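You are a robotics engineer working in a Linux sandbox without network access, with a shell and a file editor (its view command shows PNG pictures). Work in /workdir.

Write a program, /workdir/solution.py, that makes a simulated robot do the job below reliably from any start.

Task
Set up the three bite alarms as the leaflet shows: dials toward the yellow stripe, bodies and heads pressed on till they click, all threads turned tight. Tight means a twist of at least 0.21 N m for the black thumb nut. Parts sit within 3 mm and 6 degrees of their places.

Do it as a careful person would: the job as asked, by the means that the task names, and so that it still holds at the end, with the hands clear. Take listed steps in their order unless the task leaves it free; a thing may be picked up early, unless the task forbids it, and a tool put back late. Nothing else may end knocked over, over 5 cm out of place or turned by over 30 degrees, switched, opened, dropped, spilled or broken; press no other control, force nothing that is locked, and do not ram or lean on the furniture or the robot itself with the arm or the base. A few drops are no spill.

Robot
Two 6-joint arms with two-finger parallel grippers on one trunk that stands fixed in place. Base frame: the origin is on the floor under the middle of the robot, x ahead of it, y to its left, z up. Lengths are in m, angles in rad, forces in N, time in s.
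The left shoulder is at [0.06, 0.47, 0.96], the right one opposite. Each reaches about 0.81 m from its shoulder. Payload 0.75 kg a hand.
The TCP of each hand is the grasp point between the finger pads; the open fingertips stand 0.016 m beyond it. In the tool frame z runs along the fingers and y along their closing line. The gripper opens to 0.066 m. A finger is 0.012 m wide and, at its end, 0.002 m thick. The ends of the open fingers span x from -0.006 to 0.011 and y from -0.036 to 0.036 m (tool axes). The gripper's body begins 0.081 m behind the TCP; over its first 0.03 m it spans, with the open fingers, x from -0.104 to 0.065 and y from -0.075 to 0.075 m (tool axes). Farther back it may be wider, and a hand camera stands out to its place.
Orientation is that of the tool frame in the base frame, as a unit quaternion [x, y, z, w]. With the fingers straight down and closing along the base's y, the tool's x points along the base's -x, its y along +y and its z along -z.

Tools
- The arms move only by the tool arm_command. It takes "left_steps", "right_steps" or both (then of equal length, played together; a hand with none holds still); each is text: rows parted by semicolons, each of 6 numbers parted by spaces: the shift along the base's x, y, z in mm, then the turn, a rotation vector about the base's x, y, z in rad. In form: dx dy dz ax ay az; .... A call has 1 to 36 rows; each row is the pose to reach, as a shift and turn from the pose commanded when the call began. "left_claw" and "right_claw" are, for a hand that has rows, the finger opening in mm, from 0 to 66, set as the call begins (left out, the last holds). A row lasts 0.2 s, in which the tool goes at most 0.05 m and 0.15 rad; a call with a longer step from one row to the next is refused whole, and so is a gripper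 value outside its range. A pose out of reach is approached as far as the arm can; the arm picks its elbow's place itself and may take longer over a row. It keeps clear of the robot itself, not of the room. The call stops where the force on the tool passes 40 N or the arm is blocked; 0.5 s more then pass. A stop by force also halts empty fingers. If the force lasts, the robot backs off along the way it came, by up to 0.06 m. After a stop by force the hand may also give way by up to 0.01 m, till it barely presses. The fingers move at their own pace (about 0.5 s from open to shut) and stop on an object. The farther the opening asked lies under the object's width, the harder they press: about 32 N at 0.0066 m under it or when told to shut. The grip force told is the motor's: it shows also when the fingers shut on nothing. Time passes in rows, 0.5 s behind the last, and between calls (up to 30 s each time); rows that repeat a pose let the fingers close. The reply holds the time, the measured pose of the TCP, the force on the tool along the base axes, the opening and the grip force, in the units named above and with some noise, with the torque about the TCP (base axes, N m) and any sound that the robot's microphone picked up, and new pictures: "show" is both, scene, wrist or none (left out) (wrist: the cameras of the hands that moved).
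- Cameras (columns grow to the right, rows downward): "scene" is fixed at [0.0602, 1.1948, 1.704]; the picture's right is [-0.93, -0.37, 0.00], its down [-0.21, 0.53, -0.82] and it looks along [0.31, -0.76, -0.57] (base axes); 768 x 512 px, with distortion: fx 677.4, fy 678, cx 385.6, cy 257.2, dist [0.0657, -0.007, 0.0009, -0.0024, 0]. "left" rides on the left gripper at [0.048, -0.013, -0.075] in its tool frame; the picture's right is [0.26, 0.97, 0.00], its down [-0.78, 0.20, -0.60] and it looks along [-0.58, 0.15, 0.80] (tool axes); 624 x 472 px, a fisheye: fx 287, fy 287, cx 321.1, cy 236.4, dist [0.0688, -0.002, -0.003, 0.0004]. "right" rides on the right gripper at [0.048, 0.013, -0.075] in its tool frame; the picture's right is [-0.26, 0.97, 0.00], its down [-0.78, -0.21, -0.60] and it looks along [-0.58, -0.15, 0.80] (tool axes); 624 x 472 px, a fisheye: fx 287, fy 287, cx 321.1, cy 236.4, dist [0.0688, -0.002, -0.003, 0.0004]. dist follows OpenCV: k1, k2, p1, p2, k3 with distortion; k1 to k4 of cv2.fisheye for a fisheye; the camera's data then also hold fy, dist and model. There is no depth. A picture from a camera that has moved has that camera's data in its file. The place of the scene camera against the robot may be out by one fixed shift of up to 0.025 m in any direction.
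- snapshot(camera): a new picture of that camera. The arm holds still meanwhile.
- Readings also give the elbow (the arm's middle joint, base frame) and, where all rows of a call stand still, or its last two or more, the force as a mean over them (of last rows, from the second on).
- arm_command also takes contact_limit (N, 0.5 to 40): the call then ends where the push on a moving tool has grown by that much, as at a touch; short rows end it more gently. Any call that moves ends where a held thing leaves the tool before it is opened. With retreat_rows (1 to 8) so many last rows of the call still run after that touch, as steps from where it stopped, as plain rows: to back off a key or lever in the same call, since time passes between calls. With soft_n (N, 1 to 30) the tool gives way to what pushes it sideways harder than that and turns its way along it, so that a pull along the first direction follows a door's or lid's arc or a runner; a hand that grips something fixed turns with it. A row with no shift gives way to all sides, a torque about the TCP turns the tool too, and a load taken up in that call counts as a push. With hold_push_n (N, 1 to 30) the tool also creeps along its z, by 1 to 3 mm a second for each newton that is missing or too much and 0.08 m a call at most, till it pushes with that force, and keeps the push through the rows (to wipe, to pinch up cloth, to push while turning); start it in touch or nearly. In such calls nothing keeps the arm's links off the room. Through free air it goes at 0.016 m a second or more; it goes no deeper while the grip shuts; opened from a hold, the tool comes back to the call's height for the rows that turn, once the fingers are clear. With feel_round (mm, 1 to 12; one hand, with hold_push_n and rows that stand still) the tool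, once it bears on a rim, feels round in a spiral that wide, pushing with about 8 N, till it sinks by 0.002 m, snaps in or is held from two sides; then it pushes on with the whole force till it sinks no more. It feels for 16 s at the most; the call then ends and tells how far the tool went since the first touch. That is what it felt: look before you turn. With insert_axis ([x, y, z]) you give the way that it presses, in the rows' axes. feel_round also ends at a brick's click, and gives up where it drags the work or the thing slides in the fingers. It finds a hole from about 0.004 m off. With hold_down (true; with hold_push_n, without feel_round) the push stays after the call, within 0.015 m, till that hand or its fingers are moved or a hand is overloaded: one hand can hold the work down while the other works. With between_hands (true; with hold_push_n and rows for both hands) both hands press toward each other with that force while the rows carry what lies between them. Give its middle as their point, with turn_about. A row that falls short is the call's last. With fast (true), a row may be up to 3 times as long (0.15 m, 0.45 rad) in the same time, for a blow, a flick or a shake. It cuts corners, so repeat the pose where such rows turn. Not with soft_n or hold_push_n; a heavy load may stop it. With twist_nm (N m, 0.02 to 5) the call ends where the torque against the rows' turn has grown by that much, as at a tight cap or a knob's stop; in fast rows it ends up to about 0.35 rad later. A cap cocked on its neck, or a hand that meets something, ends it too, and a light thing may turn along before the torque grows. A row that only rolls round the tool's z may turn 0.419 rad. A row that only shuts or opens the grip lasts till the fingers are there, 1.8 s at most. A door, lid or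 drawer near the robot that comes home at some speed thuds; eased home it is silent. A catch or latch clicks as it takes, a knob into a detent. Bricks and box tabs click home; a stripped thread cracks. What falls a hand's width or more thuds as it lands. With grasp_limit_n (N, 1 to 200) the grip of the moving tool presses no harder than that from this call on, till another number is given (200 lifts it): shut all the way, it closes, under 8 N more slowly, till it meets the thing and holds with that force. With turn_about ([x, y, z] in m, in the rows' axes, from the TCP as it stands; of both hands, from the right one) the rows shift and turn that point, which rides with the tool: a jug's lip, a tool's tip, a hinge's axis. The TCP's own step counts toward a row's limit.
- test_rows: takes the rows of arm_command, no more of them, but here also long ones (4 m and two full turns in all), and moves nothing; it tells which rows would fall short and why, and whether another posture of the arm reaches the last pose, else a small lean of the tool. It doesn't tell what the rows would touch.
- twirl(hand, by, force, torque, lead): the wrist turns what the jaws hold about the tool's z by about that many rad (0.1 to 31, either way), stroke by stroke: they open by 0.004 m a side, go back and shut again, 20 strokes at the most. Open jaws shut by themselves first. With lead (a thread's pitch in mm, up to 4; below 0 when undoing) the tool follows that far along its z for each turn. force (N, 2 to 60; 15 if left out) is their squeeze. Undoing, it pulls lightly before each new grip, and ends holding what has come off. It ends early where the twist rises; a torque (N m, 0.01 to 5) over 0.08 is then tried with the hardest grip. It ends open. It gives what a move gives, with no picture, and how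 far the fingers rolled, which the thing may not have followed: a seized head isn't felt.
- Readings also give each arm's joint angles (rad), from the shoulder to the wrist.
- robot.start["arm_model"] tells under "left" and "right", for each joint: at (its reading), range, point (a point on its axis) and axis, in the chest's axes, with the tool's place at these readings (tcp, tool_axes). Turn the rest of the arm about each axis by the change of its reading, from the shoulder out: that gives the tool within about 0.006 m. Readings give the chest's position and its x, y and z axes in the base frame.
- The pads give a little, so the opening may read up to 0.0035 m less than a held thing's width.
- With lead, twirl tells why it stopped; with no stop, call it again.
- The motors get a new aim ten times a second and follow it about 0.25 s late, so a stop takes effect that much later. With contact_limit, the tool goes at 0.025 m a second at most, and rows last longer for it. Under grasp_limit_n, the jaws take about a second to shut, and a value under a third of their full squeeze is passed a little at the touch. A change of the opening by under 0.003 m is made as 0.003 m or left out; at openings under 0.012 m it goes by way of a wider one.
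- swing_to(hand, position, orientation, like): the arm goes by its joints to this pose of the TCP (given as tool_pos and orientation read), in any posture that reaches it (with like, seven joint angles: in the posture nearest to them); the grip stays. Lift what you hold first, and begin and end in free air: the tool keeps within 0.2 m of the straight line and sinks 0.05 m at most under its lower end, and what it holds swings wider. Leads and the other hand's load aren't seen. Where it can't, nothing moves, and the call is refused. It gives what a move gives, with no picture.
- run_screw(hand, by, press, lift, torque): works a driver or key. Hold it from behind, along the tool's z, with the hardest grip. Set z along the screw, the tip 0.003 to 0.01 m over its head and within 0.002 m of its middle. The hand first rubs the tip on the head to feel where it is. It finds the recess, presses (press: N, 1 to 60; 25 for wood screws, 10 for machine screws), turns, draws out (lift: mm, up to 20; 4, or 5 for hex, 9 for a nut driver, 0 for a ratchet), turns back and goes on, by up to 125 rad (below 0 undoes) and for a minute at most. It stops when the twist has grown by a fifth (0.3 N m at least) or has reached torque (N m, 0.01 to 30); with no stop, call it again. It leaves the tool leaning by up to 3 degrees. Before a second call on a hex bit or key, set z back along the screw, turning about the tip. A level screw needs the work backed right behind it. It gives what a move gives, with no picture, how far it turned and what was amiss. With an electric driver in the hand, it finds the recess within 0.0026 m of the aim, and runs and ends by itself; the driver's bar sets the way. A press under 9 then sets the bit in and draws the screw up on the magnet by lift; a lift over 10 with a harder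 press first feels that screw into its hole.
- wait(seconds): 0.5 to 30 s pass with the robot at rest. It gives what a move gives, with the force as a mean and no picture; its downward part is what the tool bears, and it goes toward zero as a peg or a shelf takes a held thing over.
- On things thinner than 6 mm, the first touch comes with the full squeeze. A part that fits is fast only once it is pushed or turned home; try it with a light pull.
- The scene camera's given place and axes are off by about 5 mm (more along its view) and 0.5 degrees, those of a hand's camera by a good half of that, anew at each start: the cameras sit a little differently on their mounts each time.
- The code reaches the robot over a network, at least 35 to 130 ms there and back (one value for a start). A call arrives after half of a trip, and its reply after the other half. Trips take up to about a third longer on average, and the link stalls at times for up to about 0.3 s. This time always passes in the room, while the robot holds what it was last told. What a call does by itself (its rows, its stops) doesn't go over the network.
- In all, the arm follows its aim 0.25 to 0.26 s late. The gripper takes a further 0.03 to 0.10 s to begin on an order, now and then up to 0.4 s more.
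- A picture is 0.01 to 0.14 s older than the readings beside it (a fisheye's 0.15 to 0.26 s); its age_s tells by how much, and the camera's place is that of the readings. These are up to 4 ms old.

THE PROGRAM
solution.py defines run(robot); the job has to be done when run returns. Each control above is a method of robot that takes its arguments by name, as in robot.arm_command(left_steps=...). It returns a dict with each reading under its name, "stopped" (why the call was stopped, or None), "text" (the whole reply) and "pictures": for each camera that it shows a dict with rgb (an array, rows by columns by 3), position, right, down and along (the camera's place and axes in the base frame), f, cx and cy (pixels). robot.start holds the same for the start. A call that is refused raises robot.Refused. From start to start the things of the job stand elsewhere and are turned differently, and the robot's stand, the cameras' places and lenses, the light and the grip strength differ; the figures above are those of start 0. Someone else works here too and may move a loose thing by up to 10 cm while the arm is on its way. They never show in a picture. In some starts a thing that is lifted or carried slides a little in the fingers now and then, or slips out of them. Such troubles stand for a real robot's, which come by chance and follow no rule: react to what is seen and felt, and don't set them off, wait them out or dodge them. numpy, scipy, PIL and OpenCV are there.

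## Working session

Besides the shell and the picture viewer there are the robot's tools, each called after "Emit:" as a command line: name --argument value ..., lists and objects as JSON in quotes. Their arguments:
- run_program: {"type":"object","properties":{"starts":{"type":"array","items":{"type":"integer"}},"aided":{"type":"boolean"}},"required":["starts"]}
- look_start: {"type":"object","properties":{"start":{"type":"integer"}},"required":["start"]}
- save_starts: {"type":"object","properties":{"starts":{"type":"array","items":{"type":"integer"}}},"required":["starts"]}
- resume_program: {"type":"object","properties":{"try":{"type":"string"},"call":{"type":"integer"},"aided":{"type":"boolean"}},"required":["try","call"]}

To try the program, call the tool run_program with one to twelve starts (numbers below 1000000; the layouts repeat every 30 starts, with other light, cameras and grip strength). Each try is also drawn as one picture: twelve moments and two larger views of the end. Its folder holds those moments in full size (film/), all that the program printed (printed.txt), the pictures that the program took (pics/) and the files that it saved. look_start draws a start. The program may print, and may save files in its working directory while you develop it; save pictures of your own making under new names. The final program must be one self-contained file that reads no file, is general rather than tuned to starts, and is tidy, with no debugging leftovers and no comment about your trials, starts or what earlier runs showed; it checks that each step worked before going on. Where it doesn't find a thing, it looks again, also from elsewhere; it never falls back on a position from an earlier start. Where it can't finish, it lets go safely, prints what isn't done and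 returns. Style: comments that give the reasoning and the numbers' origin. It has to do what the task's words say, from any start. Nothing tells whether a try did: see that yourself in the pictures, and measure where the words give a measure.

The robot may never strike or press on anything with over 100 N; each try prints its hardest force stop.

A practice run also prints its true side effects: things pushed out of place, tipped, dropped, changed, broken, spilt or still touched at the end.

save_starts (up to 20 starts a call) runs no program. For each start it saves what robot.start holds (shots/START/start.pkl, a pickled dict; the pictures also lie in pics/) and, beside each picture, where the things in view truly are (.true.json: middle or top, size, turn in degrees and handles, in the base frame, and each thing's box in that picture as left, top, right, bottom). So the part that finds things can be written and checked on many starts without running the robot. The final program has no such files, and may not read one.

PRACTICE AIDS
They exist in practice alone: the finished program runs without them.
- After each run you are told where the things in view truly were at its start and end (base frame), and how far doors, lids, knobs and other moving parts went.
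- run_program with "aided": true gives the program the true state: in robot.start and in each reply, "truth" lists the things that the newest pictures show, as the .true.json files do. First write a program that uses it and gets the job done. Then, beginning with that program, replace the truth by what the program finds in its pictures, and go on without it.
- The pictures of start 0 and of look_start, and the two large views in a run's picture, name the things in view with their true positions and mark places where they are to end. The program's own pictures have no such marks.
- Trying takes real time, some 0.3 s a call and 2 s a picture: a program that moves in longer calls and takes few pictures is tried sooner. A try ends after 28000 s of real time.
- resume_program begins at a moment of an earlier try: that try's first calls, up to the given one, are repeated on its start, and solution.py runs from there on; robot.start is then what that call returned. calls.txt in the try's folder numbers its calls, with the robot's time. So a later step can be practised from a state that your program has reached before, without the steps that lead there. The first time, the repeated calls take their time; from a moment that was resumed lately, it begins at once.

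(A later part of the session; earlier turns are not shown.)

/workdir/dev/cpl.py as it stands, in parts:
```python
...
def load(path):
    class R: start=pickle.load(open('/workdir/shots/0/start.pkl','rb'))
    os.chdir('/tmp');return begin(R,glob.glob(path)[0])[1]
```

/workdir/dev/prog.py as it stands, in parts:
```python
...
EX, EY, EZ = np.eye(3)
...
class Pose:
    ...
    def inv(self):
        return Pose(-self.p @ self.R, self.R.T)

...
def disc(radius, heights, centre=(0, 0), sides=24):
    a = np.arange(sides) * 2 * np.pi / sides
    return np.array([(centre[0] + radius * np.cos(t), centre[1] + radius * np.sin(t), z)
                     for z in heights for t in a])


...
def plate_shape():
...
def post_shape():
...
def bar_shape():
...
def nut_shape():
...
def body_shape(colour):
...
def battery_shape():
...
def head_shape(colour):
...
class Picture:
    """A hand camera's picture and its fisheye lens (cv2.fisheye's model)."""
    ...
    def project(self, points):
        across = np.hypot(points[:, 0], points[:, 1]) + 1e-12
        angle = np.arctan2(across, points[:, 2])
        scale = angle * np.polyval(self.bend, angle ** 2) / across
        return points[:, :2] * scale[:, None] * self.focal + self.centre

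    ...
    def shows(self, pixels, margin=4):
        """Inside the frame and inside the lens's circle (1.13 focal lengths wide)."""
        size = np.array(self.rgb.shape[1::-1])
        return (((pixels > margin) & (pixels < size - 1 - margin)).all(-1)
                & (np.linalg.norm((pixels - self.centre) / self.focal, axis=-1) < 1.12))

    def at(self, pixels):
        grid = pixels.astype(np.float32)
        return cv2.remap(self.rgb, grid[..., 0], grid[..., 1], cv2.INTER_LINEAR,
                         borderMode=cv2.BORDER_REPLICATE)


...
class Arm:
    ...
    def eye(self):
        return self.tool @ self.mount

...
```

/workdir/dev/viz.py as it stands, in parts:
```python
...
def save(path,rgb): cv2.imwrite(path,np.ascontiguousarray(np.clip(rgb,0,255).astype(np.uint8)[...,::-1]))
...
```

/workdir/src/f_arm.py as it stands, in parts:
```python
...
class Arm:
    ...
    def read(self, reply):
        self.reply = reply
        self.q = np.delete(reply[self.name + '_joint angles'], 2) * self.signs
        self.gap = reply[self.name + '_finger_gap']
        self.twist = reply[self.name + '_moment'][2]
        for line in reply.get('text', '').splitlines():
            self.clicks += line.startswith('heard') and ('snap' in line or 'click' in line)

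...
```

```bash
cd /workdir; cp dev/prog.py solution.py; for r in $(ls -d runs/04[78]_*); do echo "## $r"; grep -vE "stroke Mz|  nut \[" $r/notes.txt | cut -c1-180 | head -45; done
```

```text
## runs/047_start153
 73 == left nut clock 0 real 254 wait 0
 73 take nut right 0 10 12.5 [ 480. -250.   -0.]
 78   took gap 28.4 [-0.5 -0.2 -0.6 -0.2 -1.9 -0. ] m0.88
 82   put [380. -50.   0.] [-1.9  2.8 -0.   0.  -0.1  0.1] seen 0.92
 82 take nut left -30 30 12.5 [378. -47.  -0.]
 87   took gap 28.2 [ 1.9  0.4 -1.9  0.   1.3  0.1] m0.89
 89   enter peck [ 2.5  0.9 14.5  0.  -0.9 -0.8] F [ 5.9 -5.5 13.2] m0.87 base seen 0.75 TRUE [ 3.  2. 15.] err [-1. -1. -0.] t1
 90   enter peck [-2.  -1.1  8.1  0.2  0.3 -0.4] F [-5.1  4.7  4.4] m0.84 base seen 0.84 TRUE [ 0. -1.  8.] err [-2. -0.  1.] t1
 92   sweep 40 30 -100
 95 FAULT lifting the nut off
102 PRINT left nut: the nut is not on its stud
106 FOUND nut [591. 117. 138.] up [-0.  0.  1.] z [0. 0. 1.] m0.14 None True None
118   doubt nut 0.28
118 FOUND nut [781. 394.  15.] up [ 0. -1.  0.] z [-0.  1.  0.] m0.28 None True None
120   doubt nut 0.21
121 FOUND nut [781. 394.  16.] up [ 0. -1.  0.] z [-0.  1.  0.] m0.23 None True None
123   doubt nut 0.20
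124 FOUND nut [780. 394.  16.] up [ 0. -1.  0.] z [-0.  1.  0.] m0.26 None True None
126   doubt nut 0.20
127 FOUND nut [780. 394.  15.] up [ 0. -1.  0.] z [-0.  1.  0.] m0.23 None True None
129   doubt nut 0.19
130 FOUND nut [781. 394.  15.] up [ 0. -1.  0.] z [-0.  1.  0.] m0.23 None True None
131 PRINT left nut: the nut does not stand
132   doubt nut 0.17
133 FOUND nut [780. 394.  15.] up [ 0. -1.  0.] z [-0.  1.  0.] m0.30 None True None
135   doubt nut 0.16
136 FOUND nut [780. 394.  15.] up [ 0. -1.  0.] z [-0.  1.  0.] m0.24 None True None
138   doubt nut 0.21
139 FOUND nut [780. 394.  15.] up [ 0. -1.  0.] z [-0.  1.  0.] m0.28 None True None
141   doubt nut 0.18
142 FOUND nut [780. 394.  15.] up [ 0. -1.  0.] z [-0.  1.  0.] m0.23 None True None
144   doubt nut 0.16
145 FOUND nut [779. 394.  16.] up [ 0. -1.  0.] z [-0.  1.  0.] m0.28 None True None
147   doubt nut 0.15
148 FOUND nut [779. 393.  16.] up [ 0. -1.  0.] z [-0.  1.  0.] m0.27 None True None
149 PRINT left nut: the nut does not stand
150   doubt nut 0.16
151 FOUND nut [779. 393.  16.] up [ 0. -1.  0.] z [-0.  1.  0.] m0.26 None True None
153   doubt nut 0.17
154 FOUND nut [779. 393.  16.] up [ 0. -1.  0.] z [-0.  1.  0.] m0.25 None True None
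156   doubt nut 0.18
157 FOUND nut [779. 393.  16.] up [ 0. -1.  0.] z [-0.  1.  0.] m0.26 None True None
159   doubt nut 0.16
160 FOUND nut [779. 393.  16.] up [ 0. -1.  0.] z [-0.  1.  0.] m0.28 None True None
162   doubt nut 0.17
## runs/048_start19
 67 == left nut clock 0 real 247 wait 0
 67 FAULT false nut
 67 take nut left 0 70 12.5 [589. 119.   8.]
 71 STOP stopped in row 4 (left hand): the force on the tool passed its limit at 42 N (the readings are from after the stop); the commanded pose is now the mea
 73   SLID [ 4.4  0.6  1.6  0.1  0.1 -0.3] gap 28.1 seen 0.81
 73   took gap 28.1 [17.4  0.4  6.   0.1 -0.1 -0.3] m0.81
 73 PRINT left nut: a pose is out of the left arm's reach
 74 STOP stopped in row 4 (left hand): the force on the tool passed its limit at 40 N (the readings are from after the stop); the commanded pose is now the mea
 77 STOP stopped in row 4 (left hand): the force on the tool passed its limit at 40 N (the readings are from after the stop); the commanded pose is now the mea
 80 STOP stopped in row 4 (left hand): the force on the tool passed its limit at 45 N (the readings are from after the stop); the commanded pose is now the mea
 82   SLID [-0.5 -0.1  0.6 -0.  -4.5  0. ] gap 28.1 seen 0.67
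 83 STOP stopped in row 4 (left hand): the force on the tool passed its limit at 66 N (the readings are from after the stop); the commanded pose is now the mea
 85   SLID [ 0.7 -0.2  5.1 -0.1  1.7  0.2] gap 28.1 seen 0.52
 86 STOP stopped in row 5 (left hand): the held thing left the tool; the commanded pose is now the measured one
 88 PRINT left nut: the nut slipped out of the fingers
 90 FOUND nut [519. 104.   9.] up [0. 0. 1.] z [0. 0. 1.] m0.09 None True None
102 FOUND nut [797. 428.  22.] up [-1.  -0.   0.1] z [ 0.2 -1.   0.1] m0.30 None True None
106   doubt nut 0.17
106 FOUND nut [796. 435.  19.] up [-1. -0.  0.] z [ 0.1 -1.   0. ] m0.17 None True None
107   MOVED nut [794.9 443.   18.4] [ 6.  12.1 -2.9  1.2 -0.4 -4.1] 0.56
109   doubt nut 0.18
109 FOUND nut [800. 436.  19.] up [-1.  -0.   0.1] z [ 0.1 -1.   0.1] m0.18 None True None
110   MOVED nut [799.9 444.7  18.3] [ 3.2 12.5 -2.8  3.  -0.5  0.2] 0.56
112   doubt nut 0.23
112 FOUND nut [803. 439.  17.] up [-1. -0.  0.] z [ 0.1 -1.   0. ] m0.23 None True None
113   MOVED nut [802.2 447.7  17.2] [ 5.7 13.3 -1.3  1.5 -1.1 -1.2] 0.64
115   doubt nut 0.19
115 FOUND nut [807. 442.  18.] up [-1.  -0.   0.1] z [ 0.1 -1.   0.1] m0.19 None True None
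116   MOVED nut [806.6 450.2  17.6] [ 3.8 13.4 -1.6  2.6 -3.   0.4] 0.63
116 PRINT left nut: the nut does not stand
118   doubt nut 0.26
118 FOUND nut [810. 445.  18.] up [-1.   0.   0.1] z [ 0.1 -1.   0.1] m0.26 None True None
121 FOUND nut [811. 402.  13.] up [ 0.  -1.  -0.2] z [ 0.2  1.  -0.2] m0.63 seen False None
121 PRINT left nut: no way to take the nut
122   doubt nut 0.03
123 FOUND nut [811. 402.  13.] up [ 0.  -1.  -0.2] z [ 0.2  1.  -0.2] m0.29 None True None
124   MOVED nut [809.5 393.7  14.5] [   5.5   61.1    1.1 -114.7   -5.6 -111.8] 0.69
126   doubt nut 0.20
126 FOUND nut [796. 423.  19.] up [ 1.  -0.   0.1] z [-0.1 -1.   0.1] m0.74 seen False None
126 PRINT left nut: no way to take the nut
127   doubt nut 0.17
128 FOUND nut [796. 423.  19.] up [ 1.  -0.   0.1] z [-0.1 -1.   0.1] m0.37 None True None
130   doubt nut 0.02
131 FOUND nut [803. 422.  20.] up [ 1.  -0.   0.1] z [-0.1 -1.   0.1] m0.36 None True None
133   doubt nut 0.00
```

```bash
cd /workdir; grep -n -A45 "^PAINTS" src/*.py | cut -d- -f3- | cut -c1-130 | head -70; python - <<'E'
import json,glob,numpy as np
L=[]
for f in sorted(glob.glob('shots/*/pics/*scene.true.json')):
    d=json.load(open(f));d=d['things'] if isinstance(d,dict) else d
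    for t in d:
        if 'leaflet' in t['name']: L.append(t['centre']+t['size']+[t['yaw']])
L=np.array(L);print(len(L));print(L.min(0),L.max(0))
E
python - <<'E'
import sys,pickle,glob;sys.path.insert(0,'/workdir/dev')
import numpy as np, prog
from PIL import Image
for run,ns in (('047_start153',(116,117,118,119)),('048_start19',(100,120,121,126))):
    L=pickle.load(open(f'/workdir/runs/{run}/log.pkl','rb'));files=iter(sorted(f for f in glob.glob(f'/workdir/runs/{run}/pics/*.png') if '/000_' not in f))
    m={c['n']:[next(files) for p in c['pics']] for c in L['calls']}
    print(run,[m[n] for n in ns])
    globals().setdefault('F',[]).extend(m[n][0] for n in ns if m[n])
S=Image.new('RGB',(468*4,354*2))
for i,f in enumerate(F): S.paste(Image.open(f).resize((468,354)),(i%4*468,i//4*354))
S.save('/tmp/a.png')
E
```

```text
src/b_shape.py:5:PAINTS = ('any', 'plain', 'dull', 'black', 'red', 'green', 'blue', 'yellow', 'orange')


def cuboid(x, y, z):
    return np.array(list(itertools.product(x, y, z)), float)


def both(half):
    return -half, half


def disc(radius, heights, centre=(0, 0), sides=24):
    a = np.arange(sides) * 2 * np.pi / sides
    return np.array([(centre[0] + radius * np.cos(t), centre[1] + radius * np.sin(t), z)
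                     for z in heights for t in a])


class Shape:
    """A rigid thing, built in mm about the middle of its foot.

    Each edge is kept as sample points with the two faces that meet there:
    their normals, their paints, and a direction that leads into the first.
    """

    def __init__(self, spacing=2.0, merit=0.45, rounding=0.0):
        self.spacing = spacing   # mm between samples
        self.rounding = rounding   # radius of the solids' edges
        self.merit = merit       # least product of paint score and edge match for a first find
        self.samples, self.solids, self.corners, self.blobs = [], [], [], []

    def edge(self, a, b, normals, into, paints, outline_only=False, weight=1.0):
        a, b = np.array(a, float), np.array(b, float)
        length = np.linalg.norm(b - a)
        count = max(1, round(length / self.spacing))
        for s in (np.arange(count) + 0.5) / count:
            self.samples.append(np.r_[
                (a + s * (b - a)) * MM, (b - a) / count * MM, normals[0], normals[1], into,
                PAINTS.index(paints[0]), PAINTS.index(paints[1]), outline_only, weight,
                self.rounding * MM * (np.dot(*normals) < 0.9)])

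    def solid(self, corners, paint=None, keep=lambda middle: True, weight=1.0, swell=-0.3):
        """A convex solid; with a paint, also those of its edges that `keep` accepts."""
        hull = ConvexHull(corners)
        planes = np.unique(hull.equations.round(5), axis=0)
        self.solids.append(np.c_[planes[:, :3], (planes[:, 3] - swell) * MM])
        self.corners.append(corners[hull.vertices] * MM)
1
[  0.803   0.414   0.873   0.42    0.193   0.265 -94.   ] [  0.803   0.414   0.873   0.42    0.193   0.265 -94.   ]
047_start153 [['/workdir/runs/047_start153/pics/150_left.png'], ['/workdir/runs/047_start153/pics/151_left.png'], ['/workdir/runs/047_start153/pics/153_left.png'], ['/workdir/runs/047_start153/pics/154_left.png']]
048_start19 [['/workdir/runs/048_start19/pics/130_left.png'], ['/workdir/runs/048_start19/pics/153_left.png'], ['/workdir/runs/048_start19/pics/155_left.png'], ['/workdir/runs/048_start19/pics/160_left.png']]
```

View /tmp/a.png

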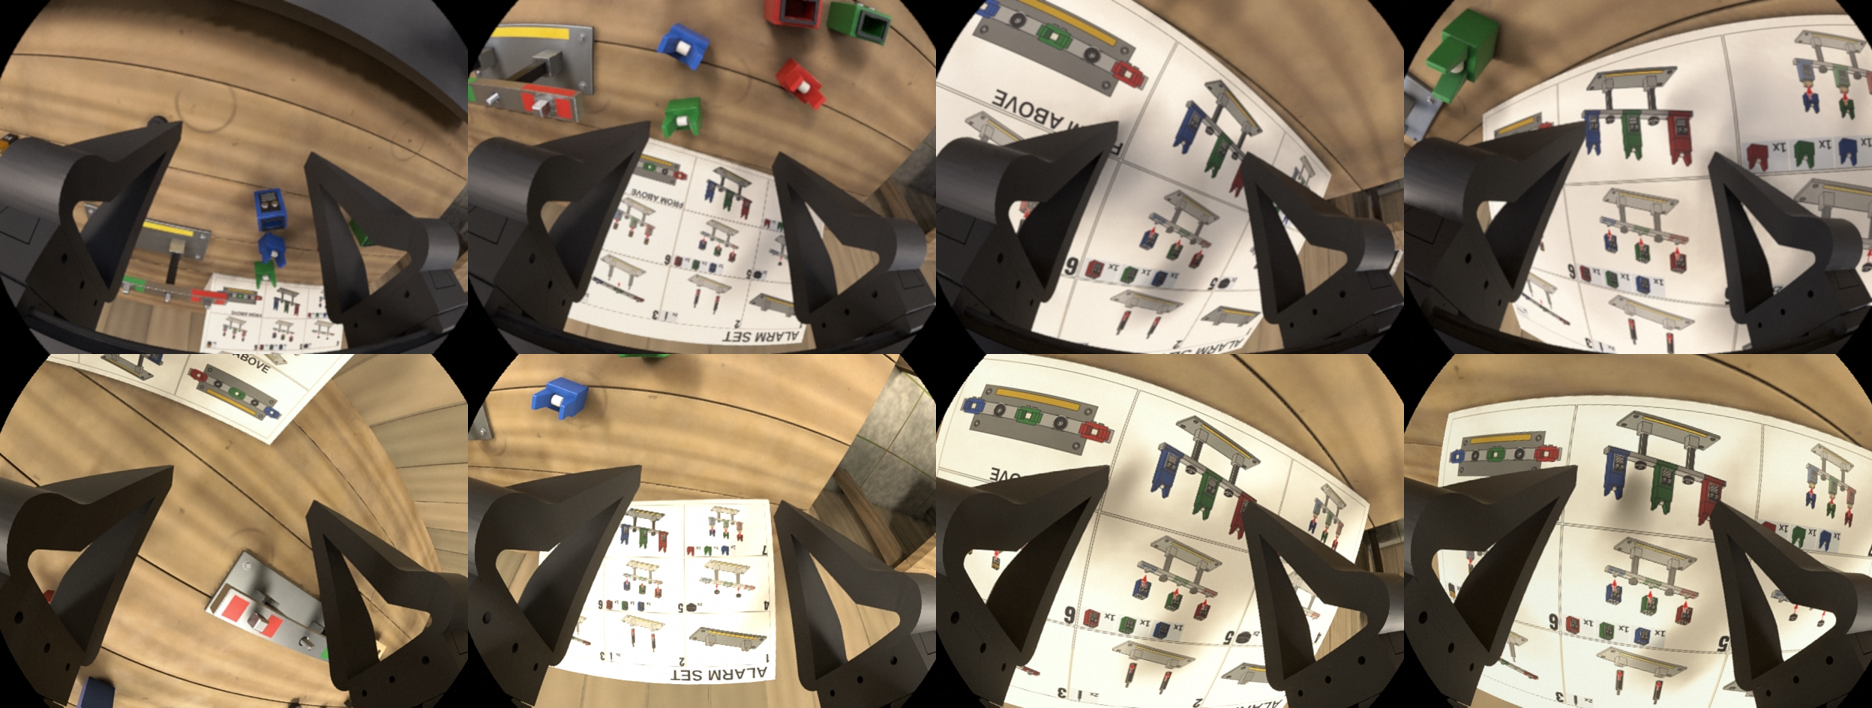

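```bash
cd /workdir; sed -n 1,95p src/d_vision.py
```

```text
# ---------------------------------------------------------------------------
# Seeing: fit the edges of known shapes to a picture
# ---------------------------------------------------------------------------

WOOD = np.array([180., 142., 97.])   # pictures are balanced so that the table reads this


def ramp(value, low, high):
    return np.clip((value - low) / (high - low), 0, 1)


def likeness(rgb):
    """How much each balanced colour looks like each of PAINTS (0 to 1, last axis).

    With u = log(r/g) and v = log(b/g), wood lies near (0.2, -0.4), red (1.3, -0.4), green
    (-0.6, -0.8), blue (-0.4, 0.5), orange (0.45, -1.4) and yellow (0.1, -1.0).
    """
    r, g, b = np.moveaxis(rgb + 4, -1, 0)
    u, v = np.log(r / g), np.log(b / g)
    red = ramp(u, 0.48, 0.75) * ramp(v, -0.95, -0.7)
    green = ramp(u, 0.05, -0.2) * ramp(v, -0.1, -0.3)
    blue = ramp(v - u, 0.0, 0.3) * ramp(v, -0.05, 0.15)
    # Glare pales the stripe to the wood's v, but it stays less red.
    yellow = ramp(v + 1.6 * u, -0.22, -0.4) * ramp(u, -0.2, -0.08) * ramp(u, 0.38, 0.3)
    orange = ramp(v, -0.6, -0.85) * ramp(u, 0.12, 0.25) * ramp(u, 0.85, 0.7)
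    # Black faces mirror the table a little, so the darkest ones may be brownish.
    top = np.maximum(np.maximum(r, g), b)
    grey = (np.minimum(np.minimum(r, g), b) + 10) / (top + 10)
    black = np.maximum(ramp(top, 105, 65) * ramp(grey, 0.46, 0.62),
                       ramp(top, 75, 55) * ramp(grey, 0.39, 0.48))
    # At a grazing angle they turn as light as mid grey under the sky, or dark brown over the table.
    dull = np.maximum(ramp(top, 165, 130) * ramp(grey, 0.66, 0.76),
                      ramp(top, 120, 90) * ramp(grey, 0.39, 0.48))
    plain = 1 - np.max([red, green, blue, yellow], 0)
    return np.stack([np.ones_like(r), plain, dull, black, red, green, blue, yellow, orange], -1)


class Picture:
    """A hand camera's picture and its fisheye lens (cv2.fisheye's model)."""

    def __init__(self, data, balance):
        self.rgb = cv2.GaussianBlur(data['rgb'].astype(np.float32), (0, 0), 0.6) * balance
        self.focal = np.array([data['f'], data['fy']])
        self.centre = np.array([data['cx'], data['cy']])
        self.bend = np.r_[np.array(data['dist'])[::-1], 1.0]

    def project(self, points):
        across = np.hypot(points[:, 0], points[:, 1]) + 1e-12
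        angle = np.arctan2(across, points[:, 2])
        scale = angle * np.polyval(self.bend, angle ** 2) / across
        return points[:, :2] * scale[:, None] * self.focal + self.centre

    def rays(self, pixels):
        flat = (pixels - self.centre) / self.focal
        angle = radius = np.linalg.norm(flat, axis=1)
        for _ in range(8):
            angle = radius / np.polyval(self.bend, angle ** 2)
        return np.c_[unit(flat) * np.sin(angle)[:, None], np.cos(angle)]

    def shows(self, pixels, margin=4):
        """Inside the frame and inside the lens's circle (1.13 focal lengths wide)."""
        size = np.array(self.rgb.shape[1::-1])
        return (((pixels > margin) & (pixels < size - 1 - margin)).all(-1)
                & (np.linalg.norm((pixels - self.centre) / self.focal, axis=-1) < 1.12))

    def at(self, pixels):
        grid = pixels.astype(np.float32)
        return cv2.remap(self.rgb, grid[..., 0], grid[..., 1], cv2.INTER_LINEAR,
                         borderMode=cv2.BORDER_REPLICATE)


class Item:
    """A shape expected in a picture.

    Its pose is in the room's frame, or in the camera's if it rides with the
    hand.  With a covariance the pose is fitted, else it is taken as it is.
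    After the fit, `seen` tells how many edge samples should show, `match`
    which part of them does, and `rungs` that part of the level edges alone.
    """

    def __init__(self, shape, pose, cov=None, rides=False, measured=True):
        self.shape, self.pose, self.cov = shape, pose, cov
        self.rides, self.measured = rides, measured
        self.seen = self.match = self.rungs = 0.0

    @property
    def support(self):
        """The samples that match beyond the three in ten that do so by chance."""
        return self.seen * (self.match - 0.3)

    def in_camera(self, eye):
        return self.pose if self.rides else eye.inv @ self.pose


class Edges:
```

```bash
cd /workdir; cat > /tmp/w/ring.py <<'E'
import sys,pickle,glob,json,collections;sys.path.insert(0,'/workdir/dev')
import numpy as np, prog
from prog import *
from PIL import Image
R={'nut':nut_shape().radius,'post':post_shape().radius,'battery':battery_shape().radius,'body':body_shape('red').radius,'head':head_shape('red').radius,'bar':bar_shape().radius,'plate':plate_shape().radius}
print({k:round(v,3) for k,v in R.items()})
def wood(pic,eye,point,radius):
    r,_,b=pic.at(pic.project(eye.inv@(point+disc(radius+.015,[0])))[None])[0].T
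    return np.mean((b<.68*r)&(r>70))
D=collections.defaultdict(list)
for run in sorted(glob.glob('runs/04[678]_*')+glob.glob('runs/039_*')):
    L=pickle.load(open(run+'/log.pkl','rb'));files=iter(sorted(f for f in glob.glob(run+'/pics/*.png') if '/000_' not in f))
    try: m={c['n']:[next(files) for p in c['pics']] for c in L['calls']}
    except StopIteration: continue
    for lk in L['looks'][:14 if run[5:8] in('039','046') else 200]:
        if not m.get(lk['n']): continue
        f=m[lk['n']][0];pic=Picture(dict(json.load(open(f[:-3]+'json')),rgb=np.array(Image.open(f).convert('RGB'))),lk['balance']);eye=lk['eye']
        for name,pose,held,state,match in lk['things']:
            k=name.split()[-1]
            if pose and not held and state=='seen' and pose.p[2]<.03 and not(pose.p[0]>.75 and pose.p[1]>.2): D[k].append(wood(pic,eye,pose.p+.012*EZ,R[k]))
        for x,y in itertools.product((.76,.79,.82),(.3,.35,.4,.45,.5)):
            p=np.array([x,y,.012])
            if pic.shows(pic.project(eye.inv@p[None]))[0] and np.linalg.norm(p-eye.p)<.45: D['leaflet x=%.2f'%x].append(wood(pic,eye,p,R['nut']))
for k,v in sorted(D.items()): print(k,len(v),'pct 0 1 5 25 50 75 95 100',np.percentile(v,[0,1,5,25,50,75,95,100]).round(2),'pass %.3f'%np.mean(np.array(v)>.15))
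E
python /tmp/w/ring.py
```

```text
{'nut': np.float64(0.023), 'post': np.float64(0.065), 'battery': np.float64(0.029), 'body': np.float64(0.044), 'head': np.float64(0.041), 'bar': np.float64(0.176), 'plate': np.float64(0.14)}
bar 115 pct 0 1 5 25 50 75 95 100 [0.21 0.26 0.36 0.46 0.67 0.75 0.83 0.88] pass 1.000
battery 190 pct 0 1 5 25 50 75 95 100 [0.29 0.38 0.48 0.79 1.   1.   1.   1.  ] pass 1.000
body 352 pct 0 1 5 25 50 75 95 100 [0.   0.06 0.38 0.54 0.67 0.88 1.   1.  ] pass 0.983
head 511 pct 0 1 5 25 50 75 95 100 [0.   0.   0.   0.08 0.58 0.88 1.   1.  ] pass 0.681
leaflet x=0.76 1680 pct 0 1 5 25 50 75 95 100 [0.   0.   0.   0.   0.12 0.71 1.   1.  ] pass 0.479
leaflet x=0.79 1585 pct 0 1 5 25 50 75 95 100 [0.   0.   0.   0.   0.08 0.71 1.   1.  ] pass 0.435
leaflet x=0.82 1434 pct 0 1 5 25 50 75 95 100 [0.   0.   0.   0.   0.08 0.54 1.   1.  ] pass 0.457
nut 182 pct 0 1 5 25 50 75 95 100 [0.   0.42 0.62 0.88 1.   1.   1.   1.  ] pass 0.995
plate 226 pct 0 1 5 25 50 75 95 100 [0.12 0.21 0.25 0.38 0.46 0.62 0.75 0.92] pass 0.991
post 214 pct 0 1 5 25 50 75 95 100 [0.12 0.25 0.38 0.54 0.65 0.83 0.92 1.  ] pass 0.995
```

```bash
cd /workdir; python - <<'E'
import re
s=open('/tmp/w/ring.py').read()
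s=s.replace("D[k].append(","D[k+' '+('fault' if run[5:8] in('047','048') else 'survey')].append(").replace("D['leaflet x=%.2f'%x]","D['leaflet %s %s'%(run[5:8],lk['arm'])]")
s=s.replace("R[k]))\n","R[k]));k=='head' and run[5:8]=='039' and D['head survey'][-1]<.15 and print(f,name,pose.p.round(2),pic.project(eye.inv@pose.p[None]).round(),'%.2f'%match)\n",1)
open('/tmp/w/ring2.py','w').write(s)
E
python /tmp/w/ring2.py | tail -40 | cut -c1-150
```

```text
{'nut': np.float64(0.023), 'post': np.float64(0.065), 'battery': np.float64(0.029), 'body': np.float64(0.044), 'head': np.float64(0.041), 'bar': np.fl
runs/039_start117/pics/028_left.png blue head [0.58 0.35 0.  ] [[385. 244.]] 0.89
bar survey 115 pct 0 1 5 25 50 75 95 100 [0.21 0.26 0.36 0.46 0.67 0.75 0.83 0.88] pass 1.000
battery fault 18 pct 0 1 5 25 50 75 95 100 [0.29 0.31 0.4  0.57 0.85 1.   1.   1.  ] pass 1.000
battery survey 172 pct 0 1 5 25 50 75 95 100 [0.38 0.38 0.5  0.79 1.   1.   1.   1.  ] pass 1.000
body fault 153 pct 0 1 5 25 50 75 95 100 [0.   0.   0.38 0.46 0.54 0.62 1.   1.  ] pass 0.967
body survey 199 pct 0 1 5 25 50 75 95 100 [0.12 0.21 0.38 0.62 0.83 0.96 1.   1.  ] pass 0.995
head fault 300 pct 0 1 5 25 50 75 95 100 [0.   0.   0.   0.04 0.12 0.58 1.   1.  ] pass 0.463
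head survey 211 pct 0 1 5 25 50 75 95 100 [0.08 0.21 0.38 0.65 0.83 0.92 1.   1.  ] pass 0.991
leaflet 039 left 462 pct 0 1 5 25 50 75 95 100 [0.   0.   0.   0.   0.   0.08 0.29 0.67] pass 0.160
leaflet 046 left 192 pct 0 1 5 25 50 75 95 100 [0.   0.   0.   0.   0.04 0.12 0.35 0.67] pass 0.219
leaflet 047 left 2300 pct 0 1 5 25 50 75 95 100 [0.   0.   0.   0.   0.12 0.67 0.88 1.  ] pass 0.483
leaflet 048 left 1745 pct 0 1 5 25 50 75 95 100 [0.   0.   0.   0.   0.17 0.83 1.   1.  ] pass 0.527
nut fault 15 pct 0 1 5 25 50 75 95 100 [0.   0.07 0.35 0.69 0.75 0.9  1.   1.  ] pass 0.933
nut survey 167 pct 0 1 5 25 50 75 95 100 [0.42 0.47 0.64 0.96 1.   1.   1.   1.  ] pass 1.000
plate fault 96 pct 0 1 5 25 50 75 95 100 [0.12 0.24 0.35 0.41 0.42 0.54 0.68 0.92] pass 0.990
plate survey 130 pct 0 1 5 25 50 75 95 100 [0.12 0.21 0.25 0.38 0.58 0.67 0.79 0.83] pass 0.992
post fault 110 pct 0 1 5 25 50 75 95 100 [0.12 0.17 0.35 0.5  0.58 0.62 0.94 1.  ] pass 0.991
post survey 104 pct 0 1 5 25 50 75 95 100 [0.33 0.33 0.42 0.67 0.79 0.88 0.92 0.96] pass 1.000
```

```bash
cd /workdir; python - <<'E'
s=open('/tmp/w/ring2.py').read()
s=s.replace("files=iter(sorted(f for f in glob.glob(run+'/pics/*.png') if '/000_' not in f))","fs=sorted(f for f in glob.glob(run+'/pics/*.png') if '/000_' not in f);np_=sum(len(c['pics']) for c in L['calls']);files=iter(fs[-np_:]);run[5:8] in('047','048') and print(run,len(fs),np_)")
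s=s.replace("D['leaflet %s %s'%(run[5:8],lk['arm'])]","D['leaflet %s x%.2f'%('fault' if run[5:8] in('047','048') else 'survey',x)]")
open('/tmp/w/ring2.py','w').write(s)
E
python /tmp/w/ring2.py | grep -E "^runs/04|fault|leaflet" | cut -c1-150
```

```text
runs/047_start153 186 185
runs/048_start19 142 141
battery fault 18 pct 0 1 5 25 50 75 95 100 [0.42 0.44 0.56 0.84 0.92 1.   1.   1.  ] pass 1.000
body fault 153 pct 0 1 5 25 50 75 95 100 [0.38 0.4  0.5  0.75 0.79 0.83 0.93 1.  ] pass 1.000
head fault 300 pct 0 1 5 25 50 75 95 100 [0.17 0.46 0.67 0.83 0.96 1.   1.   1.  ] pass 1.000
leaflet fault x0.76 1447 pct 0 1 5 25 50 75 95 100 [0.   0.   0.   0.   0.08 0.17 0.5  0.71] pass 0.333
leaflet fault x0.79 1361 pct 0 1 5 25 50 75 95 100 [0.   0.   0.   0.   0.04 0.12 0.29 0.46] pass 0.134
leaflet fault x0.82 1237 pct 0 1 5 25 50 75 95 100 [0.   0.   0.   0.   0.   0.08 0.25 0.33] pass 0.145
leaflet survey x0.76 233 pct 0 1 5 25 50 75 95 100 [0.   0.   0.   0.   0.04 0.12 0.39 0.67] pass 0.245
leaflet survey x0.79 224 pct 0 1 5 25 50 75 95 100 [0.   0.   0.   0.   0.   0.08 0.21 0.62] pass 0.121
leaflet survey x0.82 197 pct 0 1 5 25 50 75 95 100 [0.   0.   0.   0.   0.   0.08 0.22 0.54] pass 0.162
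nut fault 15 pct 0 1 5 25 50 75 95 100 [0.54 0.54 0.54 0.69 0.92 0.98 1.   1.  ] pass 1.000
plate fault 96 pct 0 1 5 25 50 75 95 100 [0.25 0.29 0.42 0.62 0.62 0.67 0.79 0.88] pass 1.000
post fault 110 pct 0 1 5 25 50 75 95 100 [0.12 0.17 0.38 0.62 0.79 0.83 0.88 0.88] pass 0.991
```

```bash
cd /workdir; grep -h -B2 -A2 " STOP " runs/02[6-9]_*/notes.txt runs/03*/notes.txt runs/046*/notes.txt | cut -c1-125 | head -90
```

```text
402 == green battery clock 1448 real 2012 wait 1831
402 take battery right 90 10 38 [ 401. -300.    0.]
408 STOP stopped in row 5 (right hand): the held thing left the tool; the commanded pose is now the measured one
410 PRINT green battery: the battery slipped out of the fingers
412   MOVED battery [ 397.8 -300.8    0. ] [ -9.6  21.1  12.1 -86.1 -37.5  24.8] 0.82
--
334 take red body left 0 20 52 [436. 400.   0.]
341   took gap 43.0 [-1.2  0.5 -1.  -0.5 -0.1 -0. ] m0.86
342 STOP stopped in row 5 (left hand): the held thing left the tool; the commanded pose is now the measured one
344   MOVED red body [448.7 379.1   0. ] [  5.2  30.6  22.1 -90.4  14.3  24.6] 0.73
344 PRINT red body: the red body slipped out of the fingers
--
 27   SLID [ 8.1 -0.9 33.9  0.8  0.7  0.7] gap 6.4 seen 0.87
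 27   took gap 6.4 [ 9.1 -1.9 33.8  0.8  0.6  0.7] m0.87
 28 STOP stopped in row 5 (right hand): the held thing left the tool; the commanded pose is now the measured one
 30 PRINT left post: the post slipped out of the fingers
 32 FOUND post [ 616. -281.   66.] up [-0.  0.  1.] z [ 0. -0.  1.] m0.92 seen False ([0.61, -0.282, 0.81], -90.0, 0)
--
 59 take bar left 0 45 21 [496.  24.   0.]
 66   took gap 10.5 [ 0.6 -0.1  2.   0.2 -0.1 -0.3] m0.73
 67 STOP stopped in row 5 (left hand): the force on the tool passed its limit at 40 N (the readings are from after the stop);
 71   enter peck [-0.4 -0.1 23.4 -4.5  0.6  0.9] F [ 0.  -0.5  5.2] m0.65 base seen 0.82 TRUE [ 0.  1. 22.] err [-0. -0.  1.]
 72   SLID [0. 0. 0. 0. 0. 0.] gap 12.4 missed 0.12
--
 66 take bar left 0 45 21 [497.  23.   0.]
 71   took gap 10.5 [ 0.9 -0.   1.6  0.1 -0.2 -0.2] m0.74
 72 STOP stopped in row 5 (left hand): the force on the tool passed its limit at 40 N (the readings are from after the stop);
 76   enter peck [-3.4  2.8  7.3  1.6  1.6  0.1] F [-8.2 10.3 -2.4] m0.70 base seen 0.78 TRUE [-3.  3.  6.] err [-0. -1.  1.]
 77   seat [-0.8  0.3  1.2 -0.1  0.  -0.1] F [ 4.2 -7.1 13.6] m0.71 base seen 0.80 TRUE [-1.  0.  0.] err [0. 0. 1.] t0
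--
 66 take bar left 0 45 21 [499.  24.   0.]
 71   took gap 10.7 [ 1.   0.   1.6 -0.2  0.  -0.3] m0.69
 72 STOP stopped in row 5 (left hand): the force on the tool passed its limit at 40 N (the readings are from after the stop);
 74   SLID [ 1.4  0.   0.5  1.8 -4.4 -1.4] gap 11.0 seen 0.67
 75   SLID [ 2.5 -0.1  2.8 -1.4  0.6  1.3] gap 10.7 seen 0.67
--
 84 PRINT withdrawing: no room to put the post down
 84 PRINT withdrawing: no room to put the post down
 85 STOP stopped in row 2 (right hand): the force on the tool changed by as much as was asked; the commanded pose now lies on
 88 == end clock 343 real 463 wait 300
--
 49   enter peck [ 1.8 -0.8 30.1  0.6 -0.1 -0.3] F [ 0.6 -0.3  5.9] m0.88 base seen 0.72 TRUE [ 0. -1. 30.] err [ 2. -1.  0.]
 50   enter peck [ 0.7  0.5 31.2  0.1 -0.5  0.1] F [4.5 3.2 6.7] m0.84 base seen 0.72 TRUE [-1.  1. 31.] err [ 1. -1.  0.] t0
 52 STOP stopped in row 3 (right hand): the force on the tool passed its limit at 40 N (the readings are from after the stop)
 54   enter feel [ 3.8 -0.9  0.7 -1.1 -0.8 -0.9] F [-1.6 -1.4 -1.7] m0.86 base seen 0.68 TRUE [1. 1. 1.] err [ 2. -1. -0.] t2
 55   seat [ 3.4 -0.9  0.3 -0.3 -0.4  0.3] F [10.2 11.5  9.7] m0.89 base seen 0.68 TRUE [1. 0. 0.] err [ 2. -1.  0.] t1
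--
 57   enter peck [ 1.3 -1.  30.5 -0.1  0.1  0.1] F [2.5 2.2 6.1] m0.91 base seen 0.79 TRUE [ 0. -1. 30.] err [1. 0. 1.] t1
 58   enter peck [ 0.4  0.7 31.  -0.2 -0.2 -0.1] F [4.  3.1 5.3] m0.92 base seen 0.75 TRUE [-1.  1. 31.] err [ 1. -0. -0.] t0
 60 STOP stopped in row 3 (right hand): the force on the tool passed its limit at 40 N (the readings are from after the stop)
 62   enter feel [ 2.7 -0.9  0.4 -1.6 -0.   0.3] F [-7.8 -9.7 -2.8] m0.84 base seen 0.72 TRUE [1. 1. 0.] err [ 2. -0.  0.] t2
 63   seat [ 2.  -0.5  0.3 -0.2 -0.2  0. ] F [ 9.7 12.1  9.7] m0.89 base seen 0.73 TRUE [1. 0. 0.] err [ 1. -0.  0.] t1
--
345 take battery right 0 10 38 [ 527. -310.    0.]
349   took gap 25.4 [ 1.   0.4 -3.1 -0.4  1.5 -0.1] m0.72
350 STOP stopped in row 5 (right hand): the held thing left the tool; the commanded pose is now the measured one
352   MOVED battery [ 519.4 -284.9    0. ] [   0.1  -52.7   11.4  -23.2 -107.9  104. ] 0.82
352 PRINT red battery: the battery slipped out of the fingers
--
 72   put [430.  50.   0.] [-0.7 -0.7  0.   0.   0.1  0.3] seen 0.72
 72 take bar left 0 50 21 [429.  49.   0.]
 76 STOP stopped in row 6 (left hand): the held thing left the tool; the commanded pose is now the measured one
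 78 PRINT bar: the bar slipped out of the fingers
 80 FOUND bar [429.  49.  14.] up [ 0.1 -0.   1. ] z [-0.1 -0.   1. ] m0.79 seen False ([0.427, 0.053, 0.754], -64.0, 0)
--
 60 take bar left 0 50 21 [507.   2.   0.]
 65   took gap 10.7 [ 0.5  0.   2.1 -0.4 -0.3 -0.5] m0.70
 66 STOP stopped in row 5 (left hand): the force on the tool passed its limit at 40 N (the readings are from after the stop);
 70   enter peck [-1.6  3.1 10.4  1.1  1.1  0.3] F [ 0.   0.8 -0.5] m0.68 base seen 0.76 TRUE [-1.  3.  8.] err [-0. -0.  2.]
 71   seat [-1.   0.7  1.3 -0.1 -0.5  0.1] F [ 2.2 -4.   9.8] m0.67 base seen 0.73 TRUE [0. 1. 0.] err [-1. -0.  1.] t0
--
 58 take bar left 0 45 21 [497.  24.   0.]
 63   took gap 10.7 [ 1.1 -0.   1.6  0.  -0.4 -0.2] m0.67
 64 STOP stopped in row 5 (left hand): the force on the tool passed its limit at 40 N (the readings are from after the stop);
 66   SLID [ 0.7  0.1  0.5  3.  -3.  -1.9] gap 11.0 seen 0.68
 69   enter peck [-2.8  2.3 10.1  1.1  1.2  0.1] F [-2.2  2.3 -1.1] m0.64 base seen 0.71 TRUE [-3.  3.  7.] err [ 0. -1.  3.]
```

```bash
cd /workdir; cat > /tmp/w/barstop.py <<'E'
import sys,pickle,glob;sys.path.insert(0,'/workdir/dev')
import numpy as np, prog
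from prog import *
from PIL import Image
np.set_printoptions(suppress=True,precision=3,linewidth=200)
run='runs/046_start12';L=pickle.load(open(run+'/log.pkl','rb'));C={c['n']:c for c in L['calls']}
files=iter(sorted(f for f in glob.glob(run+'/pics/*.png') if '/000_' not in f));m={c['n']:[next(files) for p in c['pics']] for c in L['calls']}
for n in (63,64,65,67):
    c=C[n];r=c['r'];print(n,c['name'],r['left_tool_pos'],r['left_ft_force'],r['left_moment'],r['left_joint angles'],r['stopped'])
    if n in(64,67): print(np.array([x.split() for x in c['k']['left_steps'].split(';')],float))
print([l for l in C[64]['r']['text'].splitlines() if 'heard' in l or 'back' in l])
F=[m[n][0] for n in (63,64,66,67) if m[n]]
S=Image.new('RGB',(468*4,354))
for i,f in enumerate(F): S.paste(Image.open(f).resize((468,354)),(i*468,0))
S.save('/tmp/a.png')
E
python /tmp/w/barstop.py
```

```text
63 arm_command [0.4884, 0.0243, 0.7892] [8.8, -13.1, -9.9] [-0.17, -0.08, -0.15] [1.007, 1.03, 0.0, 0.965, -0.806, 1.031, 1.677] None
64 arm_command [0.4935, 0.0437, 0.7754] [-4.5, 7.1, -0.3] [-0.48, -0.01, -0.16] [0.965, 1.007, 0.0, 1.037, -0.757, 0.976, 1.543] stopped in row 5 (left hand): the force on the tool passed its limit at 40 N (the readings are from after the stop); the commanded pose is now the measured one
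[[ -0.146   1.321  -9.24    0.001   0.017  -0.002]
 [  7.71    4.813  19.315  -0.      0.015  -0.052]
 [ 14.685   9.68   47.991  -0.001   0.008  -0.102]
 [ 20.709  15.871  76.698  -0.     -0.003  -0.152]
 [ 25.715  23.333 105.347   0.002  -0.019  -0.202]
 [ 29.645  32.002 133.848   0.006  -0.038  -0.251]
 [ 31.349  30.85  109.36    0.033  -0.012  -0.246]
 [ 62.573  29.202 106.359   0.034  -0.016  -0.246]
 [ 92.325  31.447 102.28    0.034  -0.02   -0.248]
 [ 92.325  31.447 102.28    0.034  -0.02   -0.248]
 [ 92.325  31.447 102.28    0.034  -0.02   -0.248]]
65 swing_to [0.4939, 0.0435, 0.7757] [4.5, -6.0, -2.0] [-0.11, 0.09, 0.09] [0.965, 1.007, 0.0, 1.037, -0.761, 0.976, 1.546] None
67 arm_command [0.5836, 0.0482, 0.9192] [-11.4, 12.3, -4.6] [-0.15, -0.17, -0.14] [0.82, 0.892, 0.0, 0.803, -0.625, 0.962, 1.089] None
[[  2.322  -0.808  12.457  -0.015  -0.011  -0.001]
 [  9.04   -1.466  43.894  -0.032  -0.028  -0.037]
 [ 14.825  -0.665  75.535  -0.048  -0.048  -0.072]
 [ 19.628   1.564 107.288  -0.062  -0.071  -0.108]
 [ 23.398   5.187 139.057  -0.075  -0.096  -0.143]
 [ 26.094  10.164 170.751  -0.086  -0.124  -0.177]
 [ 27.8     9.009 146.268  -0.057  -0.099  -0.173]
 [ 59.016   7.303 143.234  -0.057  -0.103  -0.172]
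 [ 88.757   9.493 139.114  -0.057  -0.107  -0.175]
 [ 88.757   9.493 139.114  -0.057  -0.107  -0.175]
 [ 88.757   9.493 139.114  -0.057  -0.107  -0.175]]
[]
```

View /tmp/a.png

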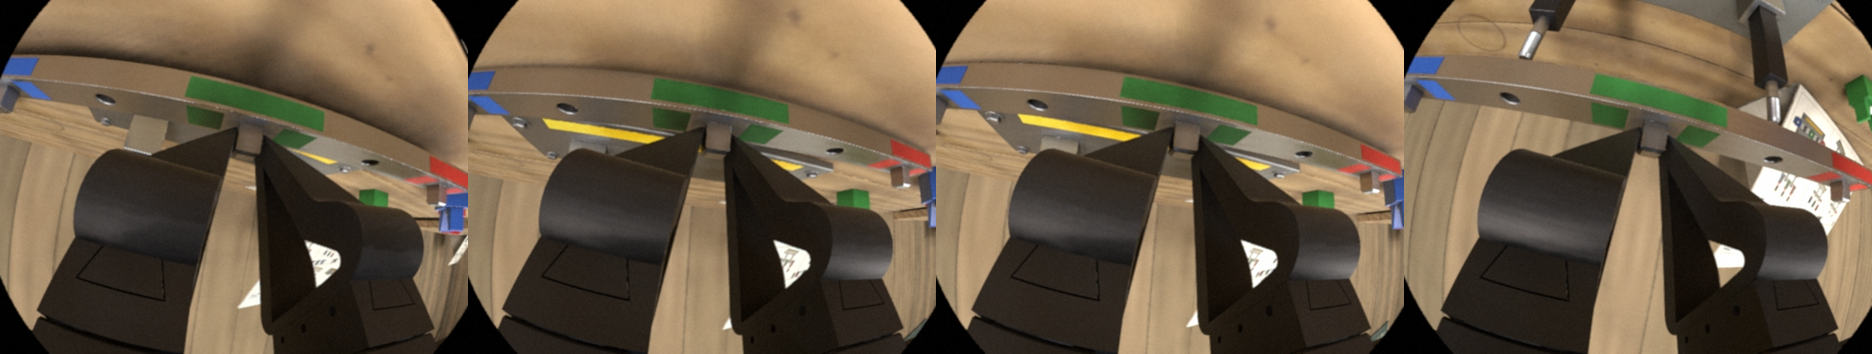

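```bash
cd /workdir; ls src; wc -l src/* dev/prog.py solution.py; diff solution.py dev/prog.py && echo same
```

```text
a_base.py
b_shape.py
c_things.py
d_vision.py
e_linkage.py
f_arm.py
g_room.py
h_looking.py
i_planning.py
j_skills.py
k_mounting.py
z_job.py
    98 src/a_base.py
   131 src/b_shape.py
   157 src/c_things.py
   229 src/d_vision.py
    56 src/e_linkage.py
   204 src/f_arm.py
   443 src/g_room.py
   110 src/h_looking.py
   246 src/i_planning.py
   218 src/j_skills.py
   217 src/k_mounting.py
   168 src/z_job.py
  2299 dev/prog.py
  2299 solution.py
  6875 total
same
```

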